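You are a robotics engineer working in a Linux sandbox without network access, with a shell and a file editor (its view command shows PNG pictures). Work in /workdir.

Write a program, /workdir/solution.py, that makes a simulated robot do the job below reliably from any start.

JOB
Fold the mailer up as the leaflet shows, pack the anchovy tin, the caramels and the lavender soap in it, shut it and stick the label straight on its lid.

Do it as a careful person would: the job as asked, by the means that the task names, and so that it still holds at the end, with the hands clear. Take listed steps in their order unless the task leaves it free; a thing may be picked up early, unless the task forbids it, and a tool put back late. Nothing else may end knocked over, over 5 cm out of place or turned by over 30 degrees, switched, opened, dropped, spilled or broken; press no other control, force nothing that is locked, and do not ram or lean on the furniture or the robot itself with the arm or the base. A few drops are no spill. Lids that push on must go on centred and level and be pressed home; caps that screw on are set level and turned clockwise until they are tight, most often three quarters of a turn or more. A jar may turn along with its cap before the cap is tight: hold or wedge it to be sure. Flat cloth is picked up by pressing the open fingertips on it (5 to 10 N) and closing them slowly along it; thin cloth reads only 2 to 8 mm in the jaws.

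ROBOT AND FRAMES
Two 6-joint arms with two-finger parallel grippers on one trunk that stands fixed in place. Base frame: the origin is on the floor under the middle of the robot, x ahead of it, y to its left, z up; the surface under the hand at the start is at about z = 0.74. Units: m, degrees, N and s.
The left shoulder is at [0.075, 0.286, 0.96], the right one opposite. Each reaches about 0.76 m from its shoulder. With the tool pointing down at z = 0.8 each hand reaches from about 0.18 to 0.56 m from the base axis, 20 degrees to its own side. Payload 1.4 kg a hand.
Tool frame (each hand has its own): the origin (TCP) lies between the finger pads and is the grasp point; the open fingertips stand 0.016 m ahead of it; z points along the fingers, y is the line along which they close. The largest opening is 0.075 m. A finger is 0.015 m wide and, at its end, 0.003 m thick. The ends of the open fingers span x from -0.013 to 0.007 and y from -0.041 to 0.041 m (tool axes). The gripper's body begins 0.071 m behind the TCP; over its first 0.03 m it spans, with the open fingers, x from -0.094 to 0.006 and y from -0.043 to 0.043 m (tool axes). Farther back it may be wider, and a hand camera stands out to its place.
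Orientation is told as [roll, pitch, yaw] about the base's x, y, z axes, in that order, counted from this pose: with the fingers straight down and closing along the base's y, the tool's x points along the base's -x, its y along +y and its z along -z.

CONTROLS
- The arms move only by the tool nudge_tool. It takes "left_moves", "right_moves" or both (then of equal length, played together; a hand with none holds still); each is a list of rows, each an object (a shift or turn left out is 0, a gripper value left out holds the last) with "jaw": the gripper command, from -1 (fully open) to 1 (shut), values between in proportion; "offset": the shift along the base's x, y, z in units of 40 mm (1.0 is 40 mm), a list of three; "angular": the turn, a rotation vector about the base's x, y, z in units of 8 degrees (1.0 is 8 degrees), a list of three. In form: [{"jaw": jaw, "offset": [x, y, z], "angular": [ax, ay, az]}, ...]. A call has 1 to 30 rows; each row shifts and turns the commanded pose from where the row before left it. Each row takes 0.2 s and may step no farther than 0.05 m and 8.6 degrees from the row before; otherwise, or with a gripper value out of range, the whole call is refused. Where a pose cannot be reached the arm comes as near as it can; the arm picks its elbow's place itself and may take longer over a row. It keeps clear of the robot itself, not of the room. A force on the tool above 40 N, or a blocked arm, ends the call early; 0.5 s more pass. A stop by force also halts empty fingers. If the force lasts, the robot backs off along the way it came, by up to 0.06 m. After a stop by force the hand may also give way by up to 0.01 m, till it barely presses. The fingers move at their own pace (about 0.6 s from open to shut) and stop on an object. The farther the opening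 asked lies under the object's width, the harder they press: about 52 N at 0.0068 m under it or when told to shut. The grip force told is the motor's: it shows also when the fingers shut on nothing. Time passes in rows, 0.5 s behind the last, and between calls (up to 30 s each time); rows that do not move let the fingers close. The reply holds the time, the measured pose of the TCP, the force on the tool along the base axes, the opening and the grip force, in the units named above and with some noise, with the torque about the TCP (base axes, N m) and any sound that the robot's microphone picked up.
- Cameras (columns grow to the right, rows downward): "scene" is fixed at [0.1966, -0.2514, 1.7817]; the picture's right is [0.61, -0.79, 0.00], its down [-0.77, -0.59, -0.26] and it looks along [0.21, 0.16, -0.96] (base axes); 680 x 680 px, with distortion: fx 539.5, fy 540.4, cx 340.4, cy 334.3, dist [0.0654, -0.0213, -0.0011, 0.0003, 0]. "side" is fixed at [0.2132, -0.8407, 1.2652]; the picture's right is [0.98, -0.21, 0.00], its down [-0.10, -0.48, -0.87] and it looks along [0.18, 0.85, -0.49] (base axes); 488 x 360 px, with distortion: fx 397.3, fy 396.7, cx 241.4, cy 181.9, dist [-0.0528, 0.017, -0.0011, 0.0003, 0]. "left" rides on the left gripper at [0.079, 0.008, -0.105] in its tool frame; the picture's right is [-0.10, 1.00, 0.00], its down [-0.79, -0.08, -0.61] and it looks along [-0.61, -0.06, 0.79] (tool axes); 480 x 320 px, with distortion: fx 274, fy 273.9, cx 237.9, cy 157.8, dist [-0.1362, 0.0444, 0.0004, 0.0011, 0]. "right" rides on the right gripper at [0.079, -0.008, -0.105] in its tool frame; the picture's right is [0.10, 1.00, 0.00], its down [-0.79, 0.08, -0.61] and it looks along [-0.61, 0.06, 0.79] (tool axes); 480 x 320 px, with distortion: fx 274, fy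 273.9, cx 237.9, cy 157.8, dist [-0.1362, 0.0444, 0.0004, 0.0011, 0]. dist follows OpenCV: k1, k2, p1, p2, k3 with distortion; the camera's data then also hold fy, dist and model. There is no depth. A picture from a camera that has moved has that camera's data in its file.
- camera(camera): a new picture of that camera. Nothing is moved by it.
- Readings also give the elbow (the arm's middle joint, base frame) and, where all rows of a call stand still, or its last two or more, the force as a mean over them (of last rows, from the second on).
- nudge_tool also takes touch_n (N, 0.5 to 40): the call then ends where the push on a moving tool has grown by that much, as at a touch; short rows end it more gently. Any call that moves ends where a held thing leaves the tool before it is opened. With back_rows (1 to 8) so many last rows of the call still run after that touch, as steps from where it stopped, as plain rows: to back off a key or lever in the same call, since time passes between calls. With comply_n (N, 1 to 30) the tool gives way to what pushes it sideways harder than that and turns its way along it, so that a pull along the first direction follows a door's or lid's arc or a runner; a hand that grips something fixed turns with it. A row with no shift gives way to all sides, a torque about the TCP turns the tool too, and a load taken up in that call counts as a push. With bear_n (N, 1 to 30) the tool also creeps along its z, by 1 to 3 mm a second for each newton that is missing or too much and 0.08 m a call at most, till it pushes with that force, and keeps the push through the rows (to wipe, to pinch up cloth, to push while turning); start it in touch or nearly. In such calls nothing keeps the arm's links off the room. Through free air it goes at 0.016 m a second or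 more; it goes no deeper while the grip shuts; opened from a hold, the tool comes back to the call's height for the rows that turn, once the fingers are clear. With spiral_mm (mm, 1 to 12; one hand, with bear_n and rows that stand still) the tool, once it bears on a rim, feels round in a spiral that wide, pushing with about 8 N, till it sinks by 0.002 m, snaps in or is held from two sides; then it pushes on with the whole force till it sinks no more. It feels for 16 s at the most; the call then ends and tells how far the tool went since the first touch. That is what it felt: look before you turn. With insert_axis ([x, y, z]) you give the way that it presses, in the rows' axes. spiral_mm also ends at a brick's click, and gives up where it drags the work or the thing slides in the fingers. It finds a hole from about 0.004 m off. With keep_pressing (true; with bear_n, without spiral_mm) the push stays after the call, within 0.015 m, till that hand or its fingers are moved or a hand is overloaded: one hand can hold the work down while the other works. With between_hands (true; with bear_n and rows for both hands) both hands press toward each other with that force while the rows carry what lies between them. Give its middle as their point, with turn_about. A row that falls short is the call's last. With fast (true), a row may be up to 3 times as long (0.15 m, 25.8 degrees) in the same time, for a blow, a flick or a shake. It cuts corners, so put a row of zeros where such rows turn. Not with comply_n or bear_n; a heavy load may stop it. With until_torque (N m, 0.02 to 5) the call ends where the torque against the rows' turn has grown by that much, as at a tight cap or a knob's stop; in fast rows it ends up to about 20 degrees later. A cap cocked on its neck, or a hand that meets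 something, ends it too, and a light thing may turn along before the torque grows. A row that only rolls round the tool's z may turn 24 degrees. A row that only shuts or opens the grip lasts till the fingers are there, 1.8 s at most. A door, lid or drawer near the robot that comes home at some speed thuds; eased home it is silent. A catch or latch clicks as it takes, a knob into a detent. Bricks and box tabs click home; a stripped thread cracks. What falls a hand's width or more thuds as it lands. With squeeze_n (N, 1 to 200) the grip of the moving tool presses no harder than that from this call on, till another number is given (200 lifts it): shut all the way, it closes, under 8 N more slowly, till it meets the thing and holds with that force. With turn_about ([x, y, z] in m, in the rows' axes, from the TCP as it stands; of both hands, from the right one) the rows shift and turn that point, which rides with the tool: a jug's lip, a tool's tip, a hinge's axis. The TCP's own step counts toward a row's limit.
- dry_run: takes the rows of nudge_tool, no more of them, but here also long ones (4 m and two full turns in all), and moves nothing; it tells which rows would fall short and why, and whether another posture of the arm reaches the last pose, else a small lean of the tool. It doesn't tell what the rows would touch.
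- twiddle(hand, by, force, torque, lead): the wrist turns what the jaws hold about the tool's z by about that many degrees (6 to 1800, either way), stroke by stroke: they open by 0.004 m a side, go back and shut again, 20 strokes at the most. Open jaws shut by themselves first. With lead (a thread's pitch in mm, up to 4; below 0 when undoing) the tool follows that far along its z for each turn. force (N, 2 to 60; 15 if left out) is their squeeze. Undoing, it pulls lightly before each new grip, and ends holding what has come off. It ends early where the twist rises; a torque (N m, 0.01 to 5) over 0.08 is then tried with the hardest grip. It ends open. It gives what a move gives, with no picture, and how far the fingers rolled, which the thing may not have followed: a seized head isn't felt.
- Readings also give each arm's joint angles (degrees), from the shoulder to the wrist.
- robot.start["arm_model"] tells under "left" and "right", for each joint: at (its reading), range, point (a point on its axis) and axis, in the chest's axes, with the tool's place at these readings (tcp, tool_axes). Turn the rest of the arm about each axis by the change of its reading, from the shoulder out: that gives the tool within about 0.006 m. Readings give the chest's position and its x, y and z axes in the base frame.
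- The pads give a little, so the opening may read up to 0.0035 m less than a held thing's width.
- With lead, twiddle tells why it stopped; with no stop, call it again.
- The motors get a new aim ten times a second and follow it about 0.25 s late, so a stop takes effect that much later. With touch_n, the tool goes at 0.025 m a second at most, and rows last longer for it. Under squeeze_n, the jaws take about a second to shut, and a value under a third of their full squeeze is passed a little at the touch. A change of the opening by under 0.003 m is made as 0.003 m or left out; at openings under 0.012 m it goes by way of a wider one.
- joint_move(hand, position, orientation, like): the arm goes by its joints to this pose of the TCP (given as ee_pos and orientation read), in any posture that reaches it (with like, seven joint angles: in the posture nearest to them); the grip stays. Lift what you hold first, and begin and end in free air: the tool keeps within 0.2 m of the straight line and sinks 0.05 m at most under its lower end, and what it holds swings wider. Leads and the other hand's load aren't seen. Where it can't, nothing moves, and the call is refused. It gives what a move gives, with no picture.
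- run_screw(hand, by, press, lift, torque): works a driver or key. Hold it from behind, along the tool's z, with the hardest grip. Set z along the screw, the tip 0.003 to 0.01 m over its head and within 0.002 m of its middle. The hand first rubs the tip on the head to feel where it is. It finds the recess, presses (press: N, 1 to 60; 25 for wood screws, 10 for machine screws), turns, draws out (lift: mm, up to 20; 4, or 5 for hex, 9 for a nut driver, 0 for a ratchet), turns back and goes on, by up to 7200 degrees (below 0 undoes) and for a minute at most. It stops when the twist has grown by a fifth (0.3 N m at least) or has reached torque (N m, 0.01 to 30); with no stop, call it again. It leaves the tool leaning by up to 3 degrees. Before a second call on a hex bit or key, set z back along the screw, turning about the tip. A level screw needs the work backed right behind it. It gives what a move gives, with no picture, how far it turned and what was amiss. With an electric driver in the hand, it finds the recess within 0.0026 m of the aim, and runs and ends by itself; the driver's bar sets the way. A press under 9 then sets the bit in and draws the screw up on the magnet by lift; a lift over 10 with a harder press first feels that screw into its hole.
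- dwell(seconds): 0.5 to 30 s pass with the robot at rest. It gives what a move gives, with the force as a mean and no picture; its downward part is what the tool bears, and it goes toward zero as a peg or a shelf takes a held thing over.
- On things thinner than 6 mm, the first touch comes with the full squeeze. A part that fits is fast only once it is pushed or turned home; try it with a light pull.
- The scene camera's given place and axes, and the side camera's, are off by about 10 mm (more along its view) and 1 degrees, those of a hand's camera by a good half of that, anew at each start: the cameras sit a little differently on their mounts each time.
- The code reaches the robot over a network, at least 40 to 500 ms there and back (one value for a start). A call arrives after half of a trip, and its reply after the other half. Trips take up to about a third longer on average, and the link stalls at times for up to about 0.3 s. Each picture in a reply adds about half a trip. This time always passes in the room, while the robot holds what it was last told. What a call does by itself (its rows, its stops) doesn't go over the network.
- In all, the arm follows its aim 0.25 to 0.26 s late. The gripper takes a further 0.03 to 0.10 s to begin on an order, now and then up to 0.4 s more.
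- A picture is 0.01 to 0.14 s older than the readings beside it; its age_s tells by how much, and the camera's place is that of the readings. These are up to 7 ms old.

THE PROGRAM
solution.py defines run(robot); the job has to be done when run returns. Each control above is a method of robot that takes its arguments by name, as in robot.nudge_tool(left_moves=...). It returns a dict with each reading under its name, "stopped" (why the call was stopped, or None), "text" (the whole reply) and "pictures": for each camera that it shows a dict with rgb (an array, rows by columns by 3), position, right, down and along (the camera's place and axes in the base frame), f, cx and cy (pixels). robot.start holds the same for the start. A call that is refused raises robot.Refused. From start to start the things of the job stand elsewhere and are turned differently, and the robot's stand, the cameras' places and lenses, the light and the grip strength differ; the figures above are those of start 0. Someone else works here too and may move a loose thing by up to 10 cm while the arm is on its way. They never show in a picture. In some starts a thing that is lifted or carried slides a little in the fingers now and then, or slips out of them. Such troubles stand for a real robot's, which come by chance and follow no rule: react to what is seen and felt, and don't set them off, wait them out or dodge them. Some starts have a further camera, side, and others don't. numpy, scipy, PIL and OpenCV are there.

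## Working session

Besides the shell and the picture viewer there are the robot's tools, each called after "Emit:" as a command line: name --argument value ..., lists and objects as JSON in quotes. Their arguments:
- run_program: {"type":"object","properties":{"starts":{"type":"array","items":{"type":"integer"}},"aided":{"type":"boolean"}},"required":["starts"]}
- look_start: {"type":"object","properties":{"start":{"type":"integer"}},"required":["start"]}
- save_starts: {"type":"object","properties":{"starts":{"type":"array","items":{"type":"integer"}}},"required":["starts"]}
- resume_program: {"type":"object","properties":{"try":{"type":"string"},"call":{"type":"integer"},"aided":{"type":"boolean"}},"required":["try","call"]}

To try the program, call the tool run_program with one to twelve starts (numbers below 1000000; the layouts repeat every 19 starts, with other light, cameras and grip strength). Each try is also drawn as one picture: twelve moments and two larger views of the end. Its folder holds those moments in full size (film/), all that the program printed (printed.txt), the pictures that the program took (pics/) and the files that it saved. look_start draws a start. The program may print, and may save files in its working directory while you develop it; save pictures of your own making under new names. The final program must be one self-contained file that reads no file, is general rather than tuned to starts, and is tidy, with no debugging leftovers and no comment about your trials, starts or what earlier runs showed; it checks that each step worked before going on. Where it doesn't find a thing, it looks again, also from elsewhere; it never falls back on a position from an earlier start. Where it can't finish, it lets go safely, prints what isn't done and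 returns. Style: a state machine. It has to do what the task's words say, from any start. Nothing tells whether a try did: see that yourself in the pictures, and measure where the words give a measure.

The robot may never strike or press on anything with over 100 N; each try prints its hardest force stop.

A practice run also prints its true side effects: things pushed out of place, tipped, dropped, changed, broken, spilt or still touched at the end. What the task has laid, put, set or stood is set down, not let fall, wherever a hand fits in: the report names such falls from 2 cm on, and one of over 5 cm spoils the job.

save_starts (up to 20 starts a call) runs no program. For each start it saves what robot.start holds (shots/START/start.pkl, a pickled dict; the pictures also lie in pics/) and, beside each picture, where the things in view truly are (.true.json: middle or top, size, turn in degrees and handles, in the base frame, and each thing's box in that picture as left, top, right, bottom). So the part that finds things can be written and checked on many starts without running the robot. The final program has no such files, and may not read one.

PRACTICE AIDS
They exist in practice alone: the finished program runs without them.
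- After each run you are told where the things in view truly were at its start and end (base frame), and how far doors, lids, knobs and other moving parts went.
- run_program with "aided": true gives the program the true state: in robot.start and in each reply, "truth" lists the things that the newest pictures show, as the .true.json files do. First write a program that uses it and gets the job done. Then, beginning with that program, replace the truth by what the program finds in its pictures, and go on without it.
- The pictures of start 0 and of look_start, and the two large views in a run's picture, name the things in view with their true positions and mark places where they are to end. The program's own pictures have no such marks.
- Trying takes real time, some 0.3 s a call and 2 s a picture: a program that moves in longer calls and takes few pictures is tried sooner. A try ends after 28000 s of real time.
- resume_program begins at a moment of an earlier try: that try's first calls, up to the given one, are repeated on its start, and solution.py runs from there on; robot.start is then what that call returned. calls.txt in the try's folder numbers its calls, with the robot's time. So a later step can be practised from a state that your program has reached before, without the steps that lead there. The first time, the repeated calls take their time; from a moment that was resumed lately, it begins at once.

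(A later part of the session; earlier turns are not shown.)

```bash
cd /workdir; cat src/c_sight.py
```

```text
# ---------------------------------------------------------------- seeing

class Part:
    """A convex piece of a thing, with marks along its edges at which pictures are measured."""

    def __init__(self, thing, name, outline, thickness, pose=np.eye(4), creases=()):
        self.thing, self.name, self.thickness, self.pose = thing, name, thickness, pose
        outline = outline[cv2.convexHull(outline.astype(np.float32), returnPoints=False)[:, 0]]
        sides = np.roll(outline, -1, 0) - outline
        outward = unit(np.c_[sides[:, 1], -sides[:, 0], 0 * sides[:, 0]])
        cut = [thing == "mailer" and not any(abs((a + side / 2 - p[:2]) @ out[:2]) < 1e-4 for p, out in creases)
               for a, side in zip(outline, sides)]
        planes = np.r_[[[0, 0, -1, 0], [0, 0, 1, -thickness]], np.c_[outward, -(outward[:, :2] * outline).sum(1)]]
        self.planes, self.cut = np.resize(planes, (10, 4)), np.resize([False, False] + cut, 10)
        self.corners = np.r_[np.c_[outline, [0] * len(outline)], np.c_[outline, [thickness] * len(outline)]]
        marks = [(*(a + unit(side) * along), 0, *out, is_cut) for a, side, out, is_cut in zip(outline, sides, outward, cut)
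                 for along in np.linspace(0.005, length(side) - 0.005, int(length(side) / 0.008))]
        self.marks = np.array([m for m in marks if not (name == "lid" and m[0] > 0.205 or name == "front" and abs(m[1]) < 0.014)])


def make_parts():
    parts = [Part("mailer", name, outline, CARD, creases=[p[1:3] for n, p in PANELS.items() if p[0] and name in (n, p[0])])
             for name, (_, _, _, outline) in PANELS.items()]
    parts += [Part(name, name, rectangle(*good["size"][:2]), good["size"][2]) for name, good in GOODS.items()]
    parts += [Part("feeder", "block", FEEDER, FEEDER_TOP - 0.002), Part("feeder", "label", LABEL, 0.0002, frame(FEEDER_TOP * UP))]
    parts += [Part("label", "label", LABEL, 0.0002)]
    return parts + [Part("leaflet", "drawing", rectangle(0.046, 0.064) + [up, y], 0.0002, LEAFLET)
                    for up in (0.066, 0.195) for y in np.linspace(-0.157, 0.157, 5)]


PARTS = make_parts()
# For each thing: weights on red, green, blue and a constant that all give more than zero on it,
# weights that make it stand out from what is around it, and the least step that these make at its edge.
COLOURS = {
    "mailer": ([[-1.8, 0, 1, -0.06], [0, -1.22, 1, -0.03]], [-0.25, -0.75, 1], 0.13),
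    "anchovy tin": ([[1, 0, -1.7, -0.1], [-0.62, 1, 0, 0]], [0.5, 0.5, -1], 0.2),
    "caramels": ([[1, -1.55, 0, -0.08], [1, 0, -1.4, 0]], [1, -1, 0], 0.2),
    "lavender soap": ([[0, -1.17, 1, -0.05], [1, -0.97, 0, 0]], [0.5, -1, 0.5], 0.1),
    "feeder": ([[-1, -1, -1, 2.1], [1.9, 0, -1, 0.05], [-1, 0, 0.98, 0]], [1, 0, 0], 0.25),
    "label": ([[1, 0, 0, -0.6]], [1, 0, 0], 0.25),
    "leaflet": ([[-1.14, 0, 1, -0.02], [0, -1.04, 1, 0]], [-1, 0, 1], 0.1),
}
TEAL = [[-1.35, 1, 0, -0.03], [0, 1, -0.8, 0], [-1.35, 0, 1, 0]]
GRID = 0.003


def twist(point, axis):
    """Velocity at the origin and spin of a turn about an axis through a point."""
    return np.concatenate([np.cross(point, axis), axis], -1)


def cast(origin, rays, planes):
    """For each ray, the first part that it meets (-1 for none) and the plane of that part."""
    slope = (rays.astype(np.float32) @ planes[..., :3].reshape(-1, 3).T.astype(np.float32)).reshape(len(rays), -1, 10)
    way = -(planes @ np.r_[origin, 1]).astype(np.float32) / (slope + np.float32(1e-12))
    entries = np.where(slope < 0, way, -np.inf)
    entry = entries.max(-1)
    entry[(entry > np.where(slope < 0, np.inf, way).min(-1)) | (entry < 0)] = np.inf
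    each, first = np.arange(len(rays)), entry.argmin(1)
    return np.where(np.isfinite(entry[each, first]), first, -1), entries[each, first].argmax(-1)


class View:
    """A picture in which the table has its true colour, with what the robot hides in it."""

    def __init__(self, camera, picture, hands):
        self.camera, self.size = camera, np.array(picture["rgb"].shape[1::-1])
        self.focal, self.middle = np.array([picture["f"], picture["fy"]]), np.array([picture["cx"], picture["cy"]])
        self.dist = np.array(picture["dist"], float)
        axes = Rotation.from_matrix(np.transpose([picture[k] for k in ("right", "down", "along")])).as_matrix()
        self.told = frame(picture["position"], axes)
        if camera in HANDS:
            arm = hands[camera]
            self.joints, self.mount = (arm.q, arm.weight(arm.q), arm.play), inverse(arm.chain(arm.q)[0]) @ self.told
        rgb = picture["rgb"].astype(np.float32)
        table = self.sample(rgb, self.pixels(self.told, plane(0.3, 0.65, -0.55, 0.55, TABLE, 0.008))).reshape(-1, 3)
        table = table[(table.max(1) < 1.5 * table.min(1)) & (table.min(1) > 80)]
        table = np.percentile(table, 60, axis=0) if len(table) > 40 else np.array([190, 181, 167])
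        self.rgb = rgb * np.float32([1.05, 1.0, 0.92] / table)
        self.hidden, self.shades = np.zeros(rgb.shape[:2], np.float32), {}

    def pixels(self, pose, points):
        local = (points - pose[:3, 3]) @ pose[:3, :3]
        x, y = np.moveaxis(local[..., :2] / np.maximum(local[..., 2:], 1e-3), -1, 0)
        k1, k2, p1, p2, k3 = self.dist
        r2 = x * x + y * y
        swell = 1 + r2 * (k1 + r2 * (k2 + r2 * k3))
        bent = np.stack([x * swell + 2 * p1 * x * y + p2 * (r2 + 2 * x * x), y * swell + p1 * (r2 + 2 * y * y) + 2 * p2 * x * y], -1)
        return np.where((r2 < 2.8)[..., None] & (local[..., 2:] > 0.01), bent * self.focal + self.middle, -999.0)

    def rays(self, pose, pixels):
        flat = cv2.undistortPoints(((pixels - self.middle) / self.focal).reshape(-1, 1, 2), np.eye(3), self.dist)[:, 0]
        return np.c_[flat, np.ones(len(flat))] @ pose[:3, :3].T

    @staticmethod
    def sample(image, pixels, outside=0.0):
        return cv2.remap(image, pixels.astype(np.float32), None, cv2.INTER_LINEAR, borderValue=(outside,) * 3)

    def hide(self, pose, balls, radii):
        for ball, radius, pixel in zip(balls - pose[:3, 3], radii, self.pixels(pose, balls)):
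            if pixel[0] > -900 and length(ball) > radius + 0.03:
                size = self.focal[0] * radius * length(ball) / (ball @ pose[:3, 2]) ** 2
                cv2.circle(self.hidden, (int(pixel[0]), int(pixel[1])), int(size + 3), 1.0, -1)

    def clear(self, pixels):
        return (self.sample(self.hidden, pixels[None], 1.0)[0] < 0.01) & ((pixels > 4) & (pixels < self.size - 5)).all(1)

    def coloured(self, tests):
        tests = np.array(tests, np.float32)
        return (self.rgb @ tests[:, :3].T + tests[:, 3] > 0).all(-1).astype(np.float32)

    def edges(self, thing, pixels, across, thin, reach):
        """How far along its normal the nearest edge, or thin line, lies from each pixel; NaN if none is within reach."""
        _, weights, least = COLOURS[thing]
        if thing not in self.shades:
            self.shades[thing] = self.rgb @ np.float32(weights)
        steps = np.arange(-int(reach.max()) - 4, int(reach.max()) + 4.1, 0.5)
        lines, along = pixels[:, None] + steps[:, None] * across[:, None], across[:, None, ::-1] * [1, -1]
        shade = sum(self.sample(self.shades[thing], lines + k * along, np.nan) for k in (-1.3, 0, 1.3)) / 3

        def at(k):
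            return shade[:, 6 + k:shade.shape[1] - 6 + k]

        thin, steps = thin[:, None], steps[7:-7]
        strength = np.where(thin, (at(-5) + at(5)) / 2 - at(0), at(-2) - at(2))
        real = np.where(thin, np.minimum(at(-6), at(6)) - at(0) > 0.6 * least,
                        (at(-5) - at(5) > least) & (at(5) < 0.6 * at(-5)) & (strength > 0.3 * (at(-5) - at(5))))
        before, peak, after = strength[:, :-2], strength[:, 1:-1], strength[:, 2:]
        distance = np.where(real[:, 1:-1] & (peak >= before) & (peak > after), abs(steps), np.inf)
        best = np.arange(len(pixels)), distance.argmin(1)
        offset = steps[best[1]] + 0.25 * (before - after)[best] / np.minimum((before + after - 2 * peak)[best], -1e-6)
        found = distance[best] <= reach
        return np.where(found & self.clear(pixels + np.where(found, offset, 0)[:, None] * across), offset, np.nan)


def plane(near, far, right, left, height, step=GRID):
    """A grid of points on a level plane."""
    x, y = np.meshgrid(np.arange(near, far, step), np.arange(right, left, step), indexing="ij")
    return np.stack([x, y, np.full(x.shape, height)], -1)


def spans(sizes):
    ends = np.cumsum(list(sizes.values()))
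    return {name: slice(end - size, end) for (name, size), end in zip(sizes.items(), ends)}


# What is estimated: the errors of arms and cameras and the places of things, which last from look to look;
# and for one look, the creases and what else is amiss in each picture (pose, and width of edges).
CAMERAS = ("scene", "side") + HANDS
STATE = spans({"left": 36, "right": 36, "scene": 6, "side": 6, **{name: 3 for name in COLOURS}, "creases": len(CREASES),
               **{camera + " picture": 7 for camera in CAMERAS}})
LASTING, WHOLE = STATE["creases"].start, STATE["right picture"].stop
PICTURE_DOUBT = {camera: [0.0003] * 3 + [0.003 if camera in HANDS else 0.0001] * 3 + [0.3] for camera in CAMERAS}


class Sight:
    """Keeps track of where the things are, and of the errors of arms and cameras, by fitting edges to pictures."""

    def __init__(self, hands):
        self.hands = hands
        self.cameras = [c for c in CAMERAS if c in hands.robot.start["pictures"]]
        self.state = np.zeros(WHOLE)
        sizes = np.r_[ERROR_SIZES, ERROR_SIZES, ([0.012] * 3 + [0.014] * 3) * 2, [0.01] * 3 * len(COLOURS)]
        self.doubt = np.diag(sizes ** 2)
        self.heights = {}  # of the things that are known and lie still
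        self.root = "floor"  # the panel that lies on the table

    def pose(self, thing, state=None):
        x, y, yaw = (self.state if state is None else state)[STATE[thing]]
        return frame([x, y, self.heights[thing]], turn(yaw * UP))

    def suppose(self, thing, pose, shift=0.0, swing=0.0):
        """Take a thing to have gone to a pose, give or take a shift and a swing in degrees."""
        span = STATE[thing]
        self.state[span], self.heights[thing] = (pose[0, 3], pose[1, 3], np.radians(heading(pose))), pose[2, 3]
        self.doubt[span, span] += np.diag([shift, shift, np.radians(swing)]) ** 2

    def spread(self, thing):
        return np.sqrt(np.trace(self.doubt[STATE[thing], STATE[thing]][:2, :2]))

    def view(self, camera, picture=None):
        view = View(camera, picture or self.hands.picture(camera), self.hands)
        pose = self.camera(view, self.state)[0]
        view.hide(pose, np.c_[[0.11] * 21, np.linspace(-0.5, 0.5, 21), [0.83] * 21], [0.055] * 21)
        for hand, arm in self.hands.arms.items():
            q = arm.q + arm.joint_errors(arm.errors, arm.q, arm.weight(arm.q), arm.play)
            points = arm.chain(q)[1]
            balls = np.vstack([balls_at(arm, q, arm.opening), np.linspace(points[1], points[2], 5)])
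            view.hide(pose, place(arm.foot(arm.errors), balls), np.r_[RADII, [0.05] * 5] + (0.002 if hand == camera else 0.005))
        return view

    def camera(self, view, state):
        """A camera's pose, and the twist that each number of the state gives it."""
        twists, span, own = np.zeros((WHOLE, 6)), STATE[view.camera], STATE[view.camera + " picture"]
        errors = state[span]
        if view.camera in HANDS:
            arm, (q, weight, play) = self.hands[view.camera], view.joints
            pose = arm.true_pose(errors, *view.joints) @ view.mount @ frame(errors[30:33], turn(errors[33:]))
            joints = twist(*arm.chain(q + arm.joint_errors(errors, *view.joints))[1:])
            twists[span][:30] = np.vstack([joints * np.reshape(k, (-1, 1)) for k in (1, q - arm.middle, weight, play)] + [np.eye(6)])
        else:
            pose = view.told @ frame(errors[:3], turn(errors[3:]))
        pose = pose @ frame(state[own][:3], turn(state[own][3:6]))
        twists[span][-6:] = twists[own][:6] = np.vstack([np.c_[pose[:3, :3].T, np.zeros((3, 3))], twist(pose[:3, 3], pose[:3, :3].T)])
        return pose, twists

    def parts(self, state):
        """The parts that lie still, their poses, and the twist that each number of the state gives them."""
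        parts = [part for part in PARTS if part.thing in self.heights and part.thing != "leaflet"]
        things = {name: self.pose(name, state) for name in self.heights}
        panels = folded(dict(zip(CREASES, np.degrees(state[STATE["creases"]]))))
        base = things.get("mailer", np.eye(4)) @ inverse(panels[self.root])
        poses = np.array([base @ panels[p.name] if p.thing == "mailer" else things[p.thing] @ p.pose for p in parts])
        creases = np.array([twist(place(base @ panels[c], PANELS[c][1]), (base @ panels[c])[:3, :3] @ np.cross(PANELS[c][2], UP))
                            for c in CREASES])
        twists = np.zeros((len(parts), WHOLE, 6))
        for part, own in zip(parts, twists):
            own[STATE[part.thing]] = np.eye(6)[0], np.eye(6)[1], twist(things[part.thing][:3, 3], UP)
            if part.thing == "mailer":
                own[STATE["creases"]] = creases * [[(c in hinges(part.name)) - (c in hinges(self.root))] for c in CREASES]
        return parts, poses, twists

    def marks(self, view, state, placed, wanted):
        """The marks of the wanted parts that a picture should show as an edge of their colour, or as a thin line in it."""
        (parts, poses, twists), (camera, camera_twists) = placed, self.camera(view, state)
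        found = []
        for k, (part, pose) in enumerate(zip(parts, poses)):
            if wanted(part):
                eye, points, outward = place(inverse(pose), camera[:3, 3]), part.marks[:, :3], part.marks[:, 3:6]
                facing = ((eye - points) * outward).sum(1) > 0
                near = ~facing if part.thing in GOODS else np.full(len(points), eye[2] > 0)
                found.append(np.c_[place(pose, points + np.outer(near, part.thickness * UP)),
                                   place(pose, points + np.outer(~near, part.thickness * UP)), outward @ pose[:3, :3].T,
                                   np.cross(outward, UP) @ pose[:3, :3].T, facing * part.marks[:, 6], [k] * len(points)])
        found = np.vstack(found)
        found = found[view.clear(view.pixels(camera, found[:, :3]))]
        if not len(found):
            return None
        points, behind, outward, along, cut, owner = *np.split(found[:, :12], 4, 1), found[:, 12] > 0, found[:, 13].astype(int)
        pixels = view.pixels(camera, points)
        slopes = np.stack([view.pixels(camera, points + step) - pixels for step in 1e-4 * np.eye(3)], 1) / 1e-4
        across = unit(np.einsum("ni,nij->nj", along, slopes))[:, ::-1] * [1, -1]
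        pull = np.einsum("nij,nj->ni", slopes, across)
        way = np.sign((pull * outward).sum(1))[:, None]
        across, pull = across * way, pull * way
        width = cut * (pull * (behind - points)).sum(1)
        probes = np.c_[np.tile([-2.5, -0.8, 1.0, 3.0], (len(points), 1)), width / 2, width + 2.5]
        planes = np.array([part.planes @ inverse(pose) for part, pose in zip(parts, poses)])
        met, face = cast(camera[:3, 3], view.rays(camera, pixels[:, None] + probes[..., None] * across[:, None]), planes)
        met, face = met.reshape(probes.shape), face.reshape(probes.shape)
        kinds = np.array([p.thing + " block" * (p.name == "block") for p in parts] + [""])
        tinted = (kinds[met] == kinds[owner, None]) & ~np.array([p.cut for p in parts])[met, face]
        inside = tinted[:, 0] & tinted[:, 1] & (met[:, 1] == owner)
        thin = inside & (width > 0.7) & (width < 4) & (met[:, 4] == owner) & tinted[:, 5]
        seen = thin | inside & ~tinted[:, 2] & ~tinted[:, 3]
        seen &= (kinds[owner] != "feeder") | (kinds[met[:, 3]] == "feeder block")
        points, pixels = np.where(thin[:, None], (points + behind) / 2, points), pixels + (thin * width / 2)[:, None] * across
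        wrench = np.c_[pull, np.cross(points, pull)][seen]
        rows = np.einsum("nkj,nj->nk", twists[owner[seen]], wrench) - wrench @ camera_twists.T
        rows[:, STATE[view.camera + " picture"].stop - 1] = ~thin[seen]
        return {"view": view, "pixels": pixels[seen], "across": across[seen], "thin": thin[seen], "rows": rows,
                "state": state.copy(), "thing": kinds[owner[seen]], "part": np.array([p.name for p in parts])[owner[seen]],
                "noise": np.hypot(0.25, length(pull[seen]) * np.where(kinds[owner[seen]] == "mailer", 0.0004, 0.0008))}

    def misses(self, marks, state, reach):
        """How far from its place at this state each mark is seen."""
        bias = STATE[marks["view"].camera + " picture"].stop - 1
        shift = marks["rows"] @ (state - marks["state"]) + marks["rows"][:, bias] * marks["state"][bias]
        pixels, misses = marks["pixels"] + shift[:, None] * marks["across"], np.empty(len(shift))
        for thing in set(marks["thing"]):
            own = marks["thing"] == thing
            misses[own] = marks["view"].edges(thing, pixels[own], marks["across"][own], marks["thin"][own], reach[own])
        return misses

    def all_marks(self, views, state, wanted):
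        placed = self.parts(state)
        return [m for m in (self.marks(view, state, placed, wanted) for view in views) if m and len(m["rows"])]

    def fit(self, views, things, slack):
        """Fit the state to pictures; slack holds how many degrees each crease may be off.

        Gives the state, its covariance, and for each mark its camera, thing, part and whether the picture agrees.
        """
        first = self.state.copy()
        first[STATE["creases"].stop:] = 0
        prior = np.diag(np.concatenate([np.zeros(LASTING), np.radians(slack)] + [PICTURE_DOUBT[c] for c in CAMERAS]) ** 2)
        prior[:LASTING, :LASTING] = self.doubt
        root, state, doubt = np.linalg.cholesky(prior), first, prior
        for k in range(9):
            if k in (0, 2, 4, 6):
                marks = self.all_marks(views, state, lambda part: part.thing in things and part.name != "block")
                if not marks:
                    return first, prior, []
                rows, noise = (np.concatenate([m[key] for m in marks]) for key in ("rows", "noise"))
                scaled = rows @ root
                widest = length(scaled)
            spread = np.maximum(np.sqrt(((rows @ doubt) * rows).sum(1)), widest * 0.55 ** k * (k < 7))
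            reach = np.split(np.minimum(2.5 * spread + 2.5, 45), np.cumsum([len(m["rows"]) for m in marks])[:-1])
            misses = np.concatenate([self.misses(m, state, r) for m, r in zip(marks, reach)])
            seen, misses = np.isfinite(misses), np.nan_to_num(misses)
            target = misses + rows @ (state - first)
            for scale in (1.0, 0.5, 0.25):
                size = np.hypot(noise, 0.7 * scale * spread * (k < 7))
                weights = seen / (1 + (misses / (2 * size)) ** 2) ** 2 / (5 * size ** 2)
                inner = np.linalg.inv(np.eye(WHOLE) + (scaled.T * weights) @ scaled)
                state = first + root @ inner @ (scaled.T @ (weights * target))
                misses = target - rows @ (state - first)
            doubt = root @ inner @ root.T
        agreed = seen & (abs(misses) < 0.6 + 2.5 * noise)
        labels = [(m["view"].camera, thing, part) for m in marks for thing, part in zip(m["thing"], m["part"])]
        return state, doubt, [(*label, ok) for label, ok in zip(labels, agreed)]

    def accept(self, state, doubt):
        self.state, self.doubt = state, doubt[:LASTING, :LASTING].copy()
        for hand, arm in self.hands.arms.items():
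            arm.recalibrate(state[STATE[hand]].copy())

    def scan(self, views, creases, angles):
        """For each of these angles, how well the pictures agree with the creases being folded so far."""
        scores, spots = [], [STATE["creases"].start + CREASES.index(c) for c in creases]
        for angle in angles:
            state, score = self.state.copy(), 0.0
            state[spots], state[STATE["creases"].stop:] = np.radians(angle), 0
            for marks in self.all_marks(views, state, lambda part: part.thing == "mailer" and creases[0] in hinges(part.name)):
                swing = abs(marks["rows"][:, spots].sum(1)) * np.radians(angles[1] - angles[0])
                score += np.where(np.isfinite(self.misses(marks, state, 1.5 + 2 * marks["noise"] + swing / 2)), 1, -0.6).sum()
            scores.append(score)
        return np.array(scores)

    def from_above(self, view, tests, grid):
        """A picture laid on a grid: above zero where it has a colour, below where it hasn't, zero where it can't be seen."""
        signs = (2 * view.coloured(tests) - 0.6) * (1 - view.hidden)
        return view.sample(signs, view.pixels(self.camera(view, self.state)[0], grid))

    def outline(self, view, thing, pose, height):
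        """A thing at a pose as a camera would lay it on a level plane: 1 on its colour, -1 round it, else 0."""
        eye, panels = self.camera(view, self.state)[0][:3, 3], folded(dict(zip(CREASES, np.degrees(self.state[STATE["creases"]]))))
        shapes = []
        for part in PARTS:
            if part.thing == thing:
                corners = place(pose @ (panels[part.name] if thing == "mailer" else part.pose), part.corners)
                laid = eye + (corners - eye) * ((eye[2] - height) / np.maximum(eye[2] - corners[:, 2:], 0.4 * (eye[2] - height)))
                shapes.append((np.round((laid - pose[:3, 3])[:, 1::-1] / GRID * 16).astype(np.int32), part.name != "label"))
        half = max(abs(shape).max() for shape, _ in shapes) // 16 + 6
        inside, ring = np.zeros((2, 2 * half + 1, 2 * half + 1), np.uint8)
        for shape, own in shapes:
            cv2.fillConvexPoly(inside, cv2.convexHull(shape + 16 * half), int(own), shift=4)
            cv2.fillConvexPoly(ring, cv2.convexHull(shape + 16 * half), 1, shift=4)
        return 2.0 * np.float32(inside) - cv2.dilate(ring, np.ones((9, 9), np.uint8)), half

    def find(self, views, thing, area, yaws, height=TABLE):
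        """Search an area (near, far, right, left) for a thing. Gives its likeliest pose, and how well it matches."""
        level = height + {"mailer": CARD, "feeder": FEEDER_TOP, "leaflet": 0.0}.get(thing, 0.014)
        border, best = 0.45 if thing in ("mailer", "leaflet") else 0.18, (None, 0.0)
        maps = [self.from_above(view, COLOURS[thing][0], plane(*(np.array(area) + [-border, border] * 2), level)) for view in views]
        margin, middle = round(border / GRID), (np.mean(area[:2]), np.mean(area[2:]))
        for _ in range(2):
            best = (best[0], 0.0)
            for yaw in yaws:
                scores = 0
                for view, signs in zip(views, maps):
                    shape, half = self.outline(view, thing, frame([*middle, height], rz(yaw)), level)
                    shape = np.where(shape > 0, 0.5 / (shape > 0).sum(), shape * 0.5 / (shape < 0).sum()).astype(np.float32)
                    match = cv2.filter2D(signs, -1, shape, borderType=cv2.BORDER_CONSTANT)
                    scores = scores + np.maximum(match[margin:-margin, margin:-margin], 0) ** 2
                x, y = np.unravel_index(scores.argmax(), scores.shape)
                if np.sqrt(scores[x, y]) > best[1]:
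                    best = frame([area[0] + x * GRID, area[2] + y * GRID, height], rz(yaw)), np.sqrt(scores[x, y])
            if best[0] is None:
                break
            middle, yaws = best[0][:2, 3], heading(best[0]) + np.linspace(-1, 1, 9) * (yaws[1] - yaws[0])
        return best

    def table_edges(self, view):
        """The near and side edges of the table that show by their teal border, each as a normal into the table and its offset."""
        edges = []
        for facing, area in ((0, (0.1, 0.42, -0.6, 0.6)), (90, (0.15, 0.85, -0.9, -0.35)), (-90, (0.15, 0.85, 0.4, 0.95))):
            grid = plane(*area, TABLE)
            teal = grid[self.from_above(view, TEAL, grid) > 0.7]
            normals = [rz(facing + a)[:, 0] for a in np.arange(-12, 12.1, 0.5)]
            counts = np.array([np.convolve(np.histogram(teal @ n, 600, (-300 * GRID, 300 * GRID))[0], np.ones(6), "valid") for n in normals])
            k, first = np.unravel_index(counts.argmax(), counts.shape)
            if counts.max() > 220:
                edges.append((normals[k], (first - 301) * GRID))
        return edges

    def find_fingertips(self, hand, views):
        """The open fingers are what stays dark in all of a hand's pictures; their tips tell how its camera is mounted."""
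        view, span, zoom = views[0], slice(STATE[hand].stop - 6, STATE[hand].stop), 4
        bright = cv2.GaussianBlur(np.max([v.rgb.max(-1) for v in views], 0), (0, 0), 0.7)
        for tip in np.array([[0.0065, -0.039, 0.016], [0.0065, 0.039, 0.016]]):
            def pixel(errors):
                return view.pixels(view.mount @ frame(errors[:3], turn(errors[3:])), tip)

            expected = pixel(self.state[span])
            left, top = np.int32(expected - 36)
            window = cv2.resize(bright[top:top + 100, left:left + 72], None, fx=zoom, fy=zoom)
            dark = window < (np.percentile(window[-20 * zoom:], 15) + np.median(window[:30 * zoom])) / 2
            _, blobs, sizes, _ = cv2.connectedComponentsWithStats(dark.astype(np.uint8))
            down, right = np.nonzero(blobs == 1 + sizes[1:, 4].argmax())
            seen = np.array([right[down < down.min() + 3 * zoom].mean() + 0.5, down.min()]) / zoom - 0.5 + [left, top]
            rows = np.zeros((2, LASTING))
            rows[:, span] = np.transpose([pixel(self.state[span] + step) - expected for step in 1e-5 * np.eye(6)]) / 1e-5
            gain = self.doubt @ rows.T @ np.linalg.inv(rows @ self.doubt @ rows.T + 0.7 ** 2 * np.eye(2))
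            if down.min() > zoom:
                self.accept(self.state + np.pad(gain @ (seen - expected), (0, WHOLE - LASTING)), self.doubt - gain @ rows @ self.doubt)
```

```bash
cd /workdir; cat dev/brief.sh dev/show.sh dev/ed.py dev/lg.py dev/all19.sh dev/clr.py dev/dry2.py; cat solution.py; ls runs/075_start5 | head -50; du -sh runs; df -h /workdir | tail -1; free -m
```

```text
# one line a step: the step, calls, what was measured afterwards
for d in /workdir/runs/$1*; do echo "## $(basename $d)"; f=$d/trace.txt; [ -f $f ] || f=$d/printed.txt
python - $f <<'P'
import sys,re
out=[];cur=None
for l in open(sys.argv[1]):
    l=l.strip();m=re.match(r'\[(\d+)\] (.*)',l);t=m[2] if m else l
    if t.startswith('=='):
        w=re.sub(r'np.float64\((\d+)\.\d+\)',r'\1',t[3:]);w=re.sub(r" the|'|,\)|\)",'',w);cur=[f'{m[1]} {w}',{},[]];out.append(cur);continue
    if cur is None: cur=['survey',{},[]];out.append(cur)
    if t.startswith('SEE mailer'):
        for k,v in re.findall(r' ([A-Z]+)=(\S+)',t): cur[1][k]=v
        if 'UNSEEN' in t and 'UNSEEN' not in cur[2]: cur[2].append('UNSEEN')
    elif t.startswith('room ') and int(t.split()[2])<3: cur[2].append(t)
    elif t.startswith(('!!','STOPPED','to ','clearing','>>','Not done','END','The mailer','Traceback')) or 'Error' in t: cur[2].append(t[:110])
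for c in out: print(c[0],'|',' '.join(f'{k}={v}' for k,v in c[1].items()),'|','; '.join(c[2][:7]+c[2][7:][-1:]))
P
done
# compact view of a run's trace: show.sh RUN_start [grep -v pattern] [width]
d=$(ls -d /workdir/runs/${1:-}* | tail -1); f=$d/trace.txt; [ -f $f ] || f=$d/printed.txt
grep -v "locate\|^ *File\|^     \|snapshot" $f | grep -v "${2:-swing\|lags}" | sed 's/np.float64(\([0-9]*\)\.[0-9]*)/\1/g; s/  */ /g; s/\[ /[/g; s/ [0-9.]*s$//' | cut -c1-${3:-150}
def sub(p,a,b):
    p='/workdir/src/'+p;s=open(p).read();assert s.count(a)==1,(p,s.count(a),a);open(p,'w').write(s.replace(a,b))
def cut(p,a,b,new):
    """replace from the start of a up to the start of b"""
    p='/workdir/src/'+p;s=open(p).read();assert s.count(a)==1,(p,s.count(a),a);i=s.index(a);j=s.index(b,i+1) if b else len(s);open(p,'w').write(s[:i]+new+s[j:])
import pickle,sys,glob,numpy as np
sys.path.insert(0,'/workdir/dev')
from rig2 import *
def LOG(run): return pickle.load(open(glob.glob(f'/workdir/runs/{run}*')[0]+'/log.pkl','rb'))
def tr(l,names): 
    T={NAMES[t['name']]:t['now'] for t in l['r'].get('truth',[]) if t['name'] in NAMES}
    return ' '.join(f"{AB[c]}={T[c]:.0f}" for c in T if AB[c] in names)
if __name__=='__main__':
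    L=LOG(sys.argv[1]);a,b=map(int,sys.argv[2:4]);h=sys.argv[4];names=sys.argv[5].split(',')
    for l in L:
        r=l['r']
        if a<=l['n']<=b and l['name']!='camera':
            m=[t for t in r.get('truth',[]) if t['name']=='mailer']
            print(l['n'],l['name'][:5],np.array(r[h+'_ee_pos'])*1e3,'op %.1f g%.0f'%(r[h+'_opening']*1e3,r[h+'_grip_force']),'F',np.array(r[h+'_ft_force']).round(),tr(l,names),m and (np.array(m[0]['centre'])*1e3).round(),[x[:90] for x in r['text'].split('\n') if x.startswith(('heard','stopped')) or 'short' in x] or '')
export OMP_NUM_THREADS=1 OPENBLAS_NUM_THREADS=1; cd /workdir/dev; (python dry2.py 0 1 2 3 4 5 6 7 8 9 > /tmp/a.txt 2>&1 &  python dry2.py 10 11 12 13 14 15 16 17 18 > /tmp/b.txt 2>&1; wait); cat /tmp/a.txt /tmp/b.txt
"""Clearance of a rehearsed step: arms (without the fingers' ends) against panels, and arm against arm."""
from dry2 import *
class Rec(Rehearsal):
    def __init__(s,w): super().__init__(w);s.rec=[]
    def follow(s,paths,jaws=None,rest=0,pushes=None,**k):
        super().follow(paths,jaws,rest,pushes)
        s.rec.append(({h:(s[h].goal,s[h].opening) for h in s.stops},s.worker.panels(),dict(s.worker.angles)))
def clear(w,angles,moves,way,station=on_table(.38,0,0),cls=None,skip=-0.02,verbose=True):
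    w.angles={**dict.fromkeys(CREASES,0.0),**angles};u=(cls or Understudy)(w);u.hands=Rec(u);getattr(u,moves)(*way)
    sh=station@inverse(HOME);out={}
    def put(k,v,i):
        if k not in out or v<out[k][0]: out[k]=(v,i)
    for i,(st,panels,ang) in enumerate(u.hands.rec):
        B={}
        for h,(T,o) in st.items():
            q=w.hands[h].posture(sh@T);B[h]=b=balls_at(w.hands[h],q,o);put(h[0]+' slack',w.hands[h].slack(q),i);put(h[0]+' robot',(off_robot(b)-RADII).min(),i)
            m=~((BALLS[:,5]!=0)&(BALLS[:,3]>skip))
            for n,P in panels.items():
                if abs(P[2,2]-1)+abs(P[2,3])>0.003: put(h[0]+' '+n,(Slab(station@P,PANELS[n][3],CARD).distance(b[m])-RADII[m]).min(),i)
        if len(B)==2: put('arms',between(B['left'],RADII,B['right'],RADII),i)
    if verbose: print(moves,way,' '.join(f"{k}:{v*1e3:.0f}@{i}" for k,(v,i) in sorted(out.items(),key=lambda t:t[1][0]) if v<0.016),'/',len(u.hands.rec))
    return out
if __name__=='__main__':
    w=layout(5)
    clear(w,{'front':41,'back':33},'overfold_back',('left',100))
    clear(w,{'front':41,'back':53},'overfold_back',('left',150))
    clear(w,{'front':41,'back':53},'overfold_front',('right',150))
    clear(w,{'front':41,'back':88,'left wing':15},'overfold_front',('right',150))
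    A={'front':86,'back':86,'left wing':15}
    for h,e in (("right", "front"), ("left", "front"), ("right", "back"), ("left", "back")):
        clear(w,A,'fold_ear',(h,e,142));A[f'{h} {e} ear']=85
    clear(w,A,'raise_side',('right',));clear(w,A,'raise_side',('left',))
    A.update({'right outer':50,'right top':10,'right inner':10});clear(w,A,'roll_side',('right',))
    A.update({'left outer':50,'left top':10,'left inner':10});clear(w,A,'roll_side',('left',))
"""Dry run: a perfect fake robot, no pictures; finds logic and routing errors."""
from rig2 import *
class Fake:
    class Refused(Exception): pass
    def __init__(s,w,start): s.w=w;s.start=start;s.n=0;s.t=0
    def __getattr__(s,name):
        def f(**kw):
            s.n+=1;return {'stopped':None,'text':''}
        return f
def fake(w,start):
    hs=w.hands;hs.robot=Fake(w,start)
    def send(commands,jaws=None,free=False,**o):
        hs.robot.n+=1
        for h,c in commands.items():
            a=hs[h];a.q=a.goal_q.copy();a.play*=0;a.command=c[-1]
            j=(jaws or {}).get(h)
            if j is not None: a.opening=(1-np.atleast_1d(j)[-1])*0.0375
        hs.heard='click'
    hs.send=send;w.look=lambda *a,**k:True;w.check=lambda *a,**k:True;w.take_views=lambda *a,**k:None;w.locate=lambda *a,**k:True;w.holding=lambda n:True
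def why(r,T):
    q=r.arm.posture(T[None]);b=balls_at(r.arm,q,r.opening)[0];o={'joint':(r.arm.room(q-r.arm.errors[:6])[0]-2.5)*0.003,'robot':(off_robot(b)-RADII).min()-0.008,'other':between(b,RADII,r.other,RADII)-0.008}
    for i,s in enumerate(r.slabs): o[f'slab{i}']=(s.distance(b)-RADII).min()
    print('why',{k:round(v*1e3) for k,v in o.items() if v<0.03},np.degrees(q))
_route=Router.route
def route(self,goal,margin=0.02):
    try: return _route(self,goal,margin)
    except Trouble: why(self,self.arm.goal);why(self,goal);raise
Router.route=route
def layout(s):
    w=pickle.load(open('/workdir/dev/w19.pkl','rb'))[s];st=pickle.load(open(f'/workdir/shots/{s}/start.pkl','rb'));w.hands.robot=Fake(w,st)
    for k,v in Job(w.hands).__dict__.items(): w.__dict__.setdefault(k,v)
    fake(w,st);w.trace=lambda *a,**k:None
    for h in sorted(HANDS, key=lambda h: -SIDE[h] * w.hands[h].tip[1]): w.stand_aside(h)
    return w
if __name__=='__main__':
  for s in map(int,sys.argv[1:]):
    w=layout(s);t0=time.time();state='choosing';print(f'L{s}',w.box[:2,3]*1e3,round(heading(w.box)),end=': ')
    def tr(t,*a,**k):
        k=t.split()[0]
        if k=='rooms': w.rm=max(float(x) for x in t[7:-1].split())
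        if k=='==': print(w.step.moves.split('_')[-1][0]+('%.0f'%w.rm if w.rm<15 else ''),end=' ')
        if k=='to': print('<%s>'%t[3:],end=' ')
        if k=='clearing': print('clr-'+t[9],end=' ')
        if k=='dragged': print('drag',end=' ')
    w.trace=tr
    try:
        while state!='finishing': state=getattr(w,state)()
    except Trouble as e: print('TROUBLE',e,[f.name for f in traceback.extract_tb(e.__traceback__)][2:-3],end=' ')
    print('%d calls %.0fs'%(w.hands.robot.n,time.time()-t0),flush=True)
import sys; sys.path.insert(0,'/workdir/dev')
from rig2 import *
def run(robot):
    w,spy=begin(robot); drive(w,'surveying',until='pack')
calls.txt
ctx_205.pkl
ctx_243.pkl
ctx_288.pkl
ctx_330.pkl
ctx_372.pkl
ctx_414.pkl
ctx_456.pkl
ctx_499.pkl
ctx_574.pkl
ctx_58.pkl
ctx_625.pkl
ctx_679.pkl
ctx_761.pkl
ctx_845.pkl
ctx_897.pkl
film
film.png
log.pkl
looks.pkl
pics
printed.txt
solution.py
1.3G	runs
/dev/vda        252G  2.9G   79G   4% /
               total        used        free      shared  buff/cache   available
Mem:            3984         311        3668          13         230        3673
Swap:              0           0           0
```

```bash
cd /workdir/dev; python lg.py 075_start5 690 760 right RO,RT,RI | cut -c1-170 | tail -42; echo; python lg.py 075_start5 905 935 left LO,LT,LI | cut -c1-200; grep -h "out of reach" -r /workdir/runs/075_start*/printed.txt | cut -c1-300 | head -5
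```

```text
694 nudge [431.7  70.7 753.7] op 0.0 g37 F [ 0. -0.  2.] RO=90 RT=92 [412. 116. 741.] 
695 nudge [431.7  70.7 753.7] op 0.0 g38 F [-0.  1.  2.] RO=90 RT=92 [412. 116. 741.] 
696 nudge [432.2  69.7 753.7] op 0.0 g37 F [-0. -2.  4.] RO=90 RT=92 [414. 109. 741.] 
697 nudge [432.7  68.6 753.5] op 0.0 g37 F [ 0. -1.  2.] RO=90 RT=92 [417.  88. 741.] 
698 nudge [432.8  68.6 753.5] op 0.0 g37 F [-1. -0.  3.] RO=90 RT=92 [418.  85. 741.] 
699 nudge [432.7  68.6 753.4] op 0.0 g38 F [-1.  0.  2.] RO=90 RT=92 [419.  84. 741.] 
704 nudge [432.7  68.6 753.3] op 0.0 g38 F [-1. -0.  3.] RO=90 RT=92 [419.  84. 741.] 
705 joint [432.6  68.6 753.3] op 0.0 g37 F [-0. -0.  2.] RO=90 RT=92 [419.  84. 741.] 
706 nudge [432.6  68.7 753.3] op 0.0 g37 F [0. 0. 2.] RO=90 RT=92 [418.  84. 741.] 
710 nudge [432.6  68.7 753.3] op 0.0 g38 F [-1. -1.  4.] RO=90 RT=92 [418.  84. 741.] 
711 nudge [432.6  68.7 753.3] op 0.0 g37 F [ 0. -0.  2.] RO=90 RT=92 [418.  84. 741.] 
712 nudge [432.6  68.7 753.3] op 0.0 g37 F [-0. -0.  2.] RO=90 RT=92 [418.  84. 741.] 
713 nudge [432.7  68.7 753.3] op 0.0 g38 F [0. 0. 2.] RO=90 RT=92 [418.  84. 741.] 
714 nudge [432.7  68.7 753.3] op 0.0 g38 F [-0. -0.  3.] RO=90 RT=92 [418.  84. 741.] 
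715 nudge [433.2  67.6 753.6] op 0.0 g38 F [-1. -1.  3.] RO=90 RT=92 [425.  56. 741.] 
716 nudge [433.3  67.6 753.6] op 0.0 g37 F [ 1. -1.  2.] RO=90 RT=92 [426.  53. 741.] 
717 nudge [433.1  67.7 753.5] op 0.0 g38 F [ 1. -0.  2.] RO=90 RT=92 [426.  53. 741.] 
722 nudge [433.1  67.7 753.4] op 0.0 g38 F [-0. -0.  2.] RI=87 RO=90 [426.  53. 741.] 
723 joint [433.1  67.7 753.4] op 0.0 g37 F [-1.  1.  2.] RI=87 RO=90 [426.  53. 741.] 
724 nudge [433.1  67.8 753.4] op 0.0 g38 F [-0.  0.  3.] RI=87 RO=90 [426.  53. 741.] 
728 nudge [433.1  67.8 753.4] op 0.0 g38 F [0. 0. 2.] RI=87 RO=90 [426.  53. 741.] 
729 nudge [433.1  67.8 753.4] op 0.0 g37 F [-0. -0.  2.] RI=87 RO=90 [426.  53. 741.] 
730 nudge [433.1  67.8 753.3] op 0.0 g38 F [-0. -1.  3.] RI=87 RO=90 [426.  53. 741.] 
731 nudge [433.1  67.9 753.3] op 0.0 g38 F [-0. -1.  2.] RI=87 RO=90 [426.  53. 741.] 
732 nudge [433.4  67.1 753.9] op 0.0 g37 F [0. 0. 1.] RI=87 RO=90 [429.  35. 742.] 
733 nudge [433.2  67.2 753.9] op 0.0 g37 F [0. 0. 2.] RI=87 [429.  22. 741.] 
734 nudge [433.2  67.2 753.8] op 0.0 g37 F [-0. -0.  2.] RI=87 [428.  20. 741.] 
735 nudge [433.1  67.4 753.8] op 0.0 g37 F [-0. -1.  2.] RI=87 [428.  20. 741.] 
740 nudge [433.1  67.4 753.7] op 0.0 g37 F [-1. -1.  3.] RO=90 [428.  20. 741.] 
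741 nudge [433.1  67.4 753.7] op 0.0 g38 F [-0. -0.  3.] RO=90 [428.  20. 741.] 
742 nudge [433.1  67.4 753.7] op 0.0 g38 F [-1. -2.  2.] RO=90 [428.  20. 741.] 
743 nudge [428.3  62.6 788.5] op 0.0 g38 F [-0. -0. -4.] RT=92 [427.  20. 742.] 
744 nudge [427.3  60.9 787.8] op 0.0 g38 F [-2. -0. -4.] RT=92 [427.  20. 742.] 
745 joint [427.4  61.1 788. ] op 0.0 g38 F [-1.  1. -2.] RT=92 [427.  20. 742.] 
746 nudge [427.6  61.4 788.7] op 0.0 g38 F [ 0. -1. -4.] RT=92 RO=90 [427.  20. 742.] 
747 nudge [433.   66.7 842.3] op 0.0 g38 F [-1. -1. -2.] RT=92 [427.  20. 742.] 
748 joint [431.5  65.3 843.1] op 0.0 g37 F [-1. -1. -4.] RT=92 [427.  20. 742.] 
749 nudge [ 353.1 -236.   913.4] op 0.0 g38 F [ 2.  1. -1.] RT=92 RO=90 [427.  20. 742.] 
754 joint [ 353.1 -235.9  913.8] op 0.0 g37 F [ 2.  1. -2.] RT=92 RO=90 RI=87 [427.  20. 742.] 
755 nudge [ 352.9 -235.7  914.1] op 0.0 g37 F [ 2. -0. -2.] RT=92 RO=90 RI=87 [427.  20. 742.] 
756 joint [ 352.8 -235.6  914.2] op 0.0 g37 F [ 1.  0. -1.] RT=92 RO=90 RI=87 [427.  20. 742.] 
757 nudge [ 279.3 -501.5  985.6] op 74.8 g0 F [-6.  4. -3.]  [427.  20. 742.] 

905 joint [378.6 172.6 923.1] op 30.4 g0 F [-1.  0. -3.] LI=26 [444. -86. 741.] 
906 nudge [435.9 154.6 816.7] op 74.6 g0 F [ 1. -0.  3.] LI=26 LT=6 [444. -86. 741.] 
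909 nudge [437.4 119.  798.3] op 74.6 g0 F [0. 0. 2.] LI=27 LT=6 LO=37 [444. -86. 741.] 
910 nudge [437.5  95.4 810.6] op 55.2 g0 F [-1.  0. -4.] LI=27 LT=6 LO=49 [444. -86. 741.] 
911 nudge [437.1  67.  821.3] op 55.2 g0 F [-0.  1. -2.] LT=6 LI=27 LO=69 [444. -86. 741.] 
912 nudge [433.5  35.9 822.9] op 55.2 g0 F [-5.  4.  2.] LT=7 LI=28 LO=89 [444. -86. 741.] 
913 nudge [432.7  27.4 819.3] op 52.0 g0 F [-6.  5.  4.] LT=14 LO=90 LI=40 [444. -86. 741.] 
914 nudge [432.4  22.9 815.2] op 49.2 g0 F [-6.  7.  5.] LT=23 LO=90 LI=53 [444. -86. 741.] 
915 nudge [434.2   9.9 807. ] op 40.0 g1 F [-6.  3.  5.] LT=56 LO=90 LI=54 [444. -86. 741.] 
916 nudge [435.6  -2.9 800.5] op 37.2 g1 F [-5.  4.  3.] LT=76 LI=52 LO=90 [444. -86. 741.] 
917 nudge [435.3  -4.1 788.7] op 34.2 g0 F [-5.  5.  3.] LI=52 LO=88 LT=92 [444. -86. 741.] 
918 nudge [435.1  -2.8 785.6] op 27.6 g1 F [-6.  6.  3.] LI=56 LO=89 LT=98 [444. -86. 741.] 
919 nudge [437.3   1.9 790.4] op 17.6 g39 F [-0.  1. -2.] LI=82 LO=89 LT=85 [444. -85. 743.] 
920 nudge [437.8   3.2 790.8] op 18.2 g3 F [ 0. -0. -3.] LI=81 LO=89 LT=85 [444. -85. 742.] 
921 nudge [437.8   3.2 791. ] op 18.2 g2 F [ 0. -0. -3.] LI=81 LO=89 LT=85 [444. -85. 742.] 
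922 nudge [437.6   3.2 791.1] op 17.4 g7 F [-2.  1.  1.] LI=83 LO=89 LT=84 [444. -85. 742.] 
923 nudge [436.6   3.9 789.5] op 17.4 g7 F [ 1. -1.  2.] LI=83 LO=89 LT=84 [444. -85. 742.] 
924 nudge [435.3   4.2 786.3] op 17.4 g8 F [-0.  1. 14.] LI=83 LO=89 LT=84 [444. -85. 741.] 
925 nudge [434.2   5.5 783. ] op 17.6 g9 F [ 0. -1. 19.] LI=83 LO=89 LT=84 [444. -85. 741.] 
926 nudge [432.3   6.7 779. ] op 18.0 g11 F [-2.  1. 22.] LI=83 LO=89 LT=84 [444. -85. 741.] 
927 nudge [431.6   6.5 775.7] op 18.4 g12 F [-0. -1. 26.] LI=84 LO=89 LT=83 [444. -85. 741.] 
928 nudge [430.    7.7 770.1] op 18.4 g14 F [-0. -2. 27.] LI=84 LO=89 LT=83 [444. -85. 741.] 
929 nudge [429.6   6.5 759.1] op 20.8 g14 F [ 2. -2. 27.] LI=85 LO=89 LT=83 [444. -85. 741.] 
930 nudge [437.5   2.2 770.3] op 20.4 g11 F [-4.  4.  7.] LI=86 LO=89 LT=82 [444. -85. 741.] 
931 nudge [437.4   1.9 771.9] op 18.6 g10 F [-0.  1.  1.] LI=92 LO=90 LT=77 [444. -85. 741.] ["left hand out of reach, approached as far as the arm can: row 1 (row 1: the arm can't take"]
   [742] >> right hand out of reach, approached as far as the arm can: row 1 (row 1: the arm would meet the robot's body; short by 0.004 m and 1.0 degrees)
   [931] >> left hand out of reach, approached as far as the arm can: row 1 (row 1: the arm can't take that pose from this posture; short by 0.0 m and 4.0 degrees)
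```

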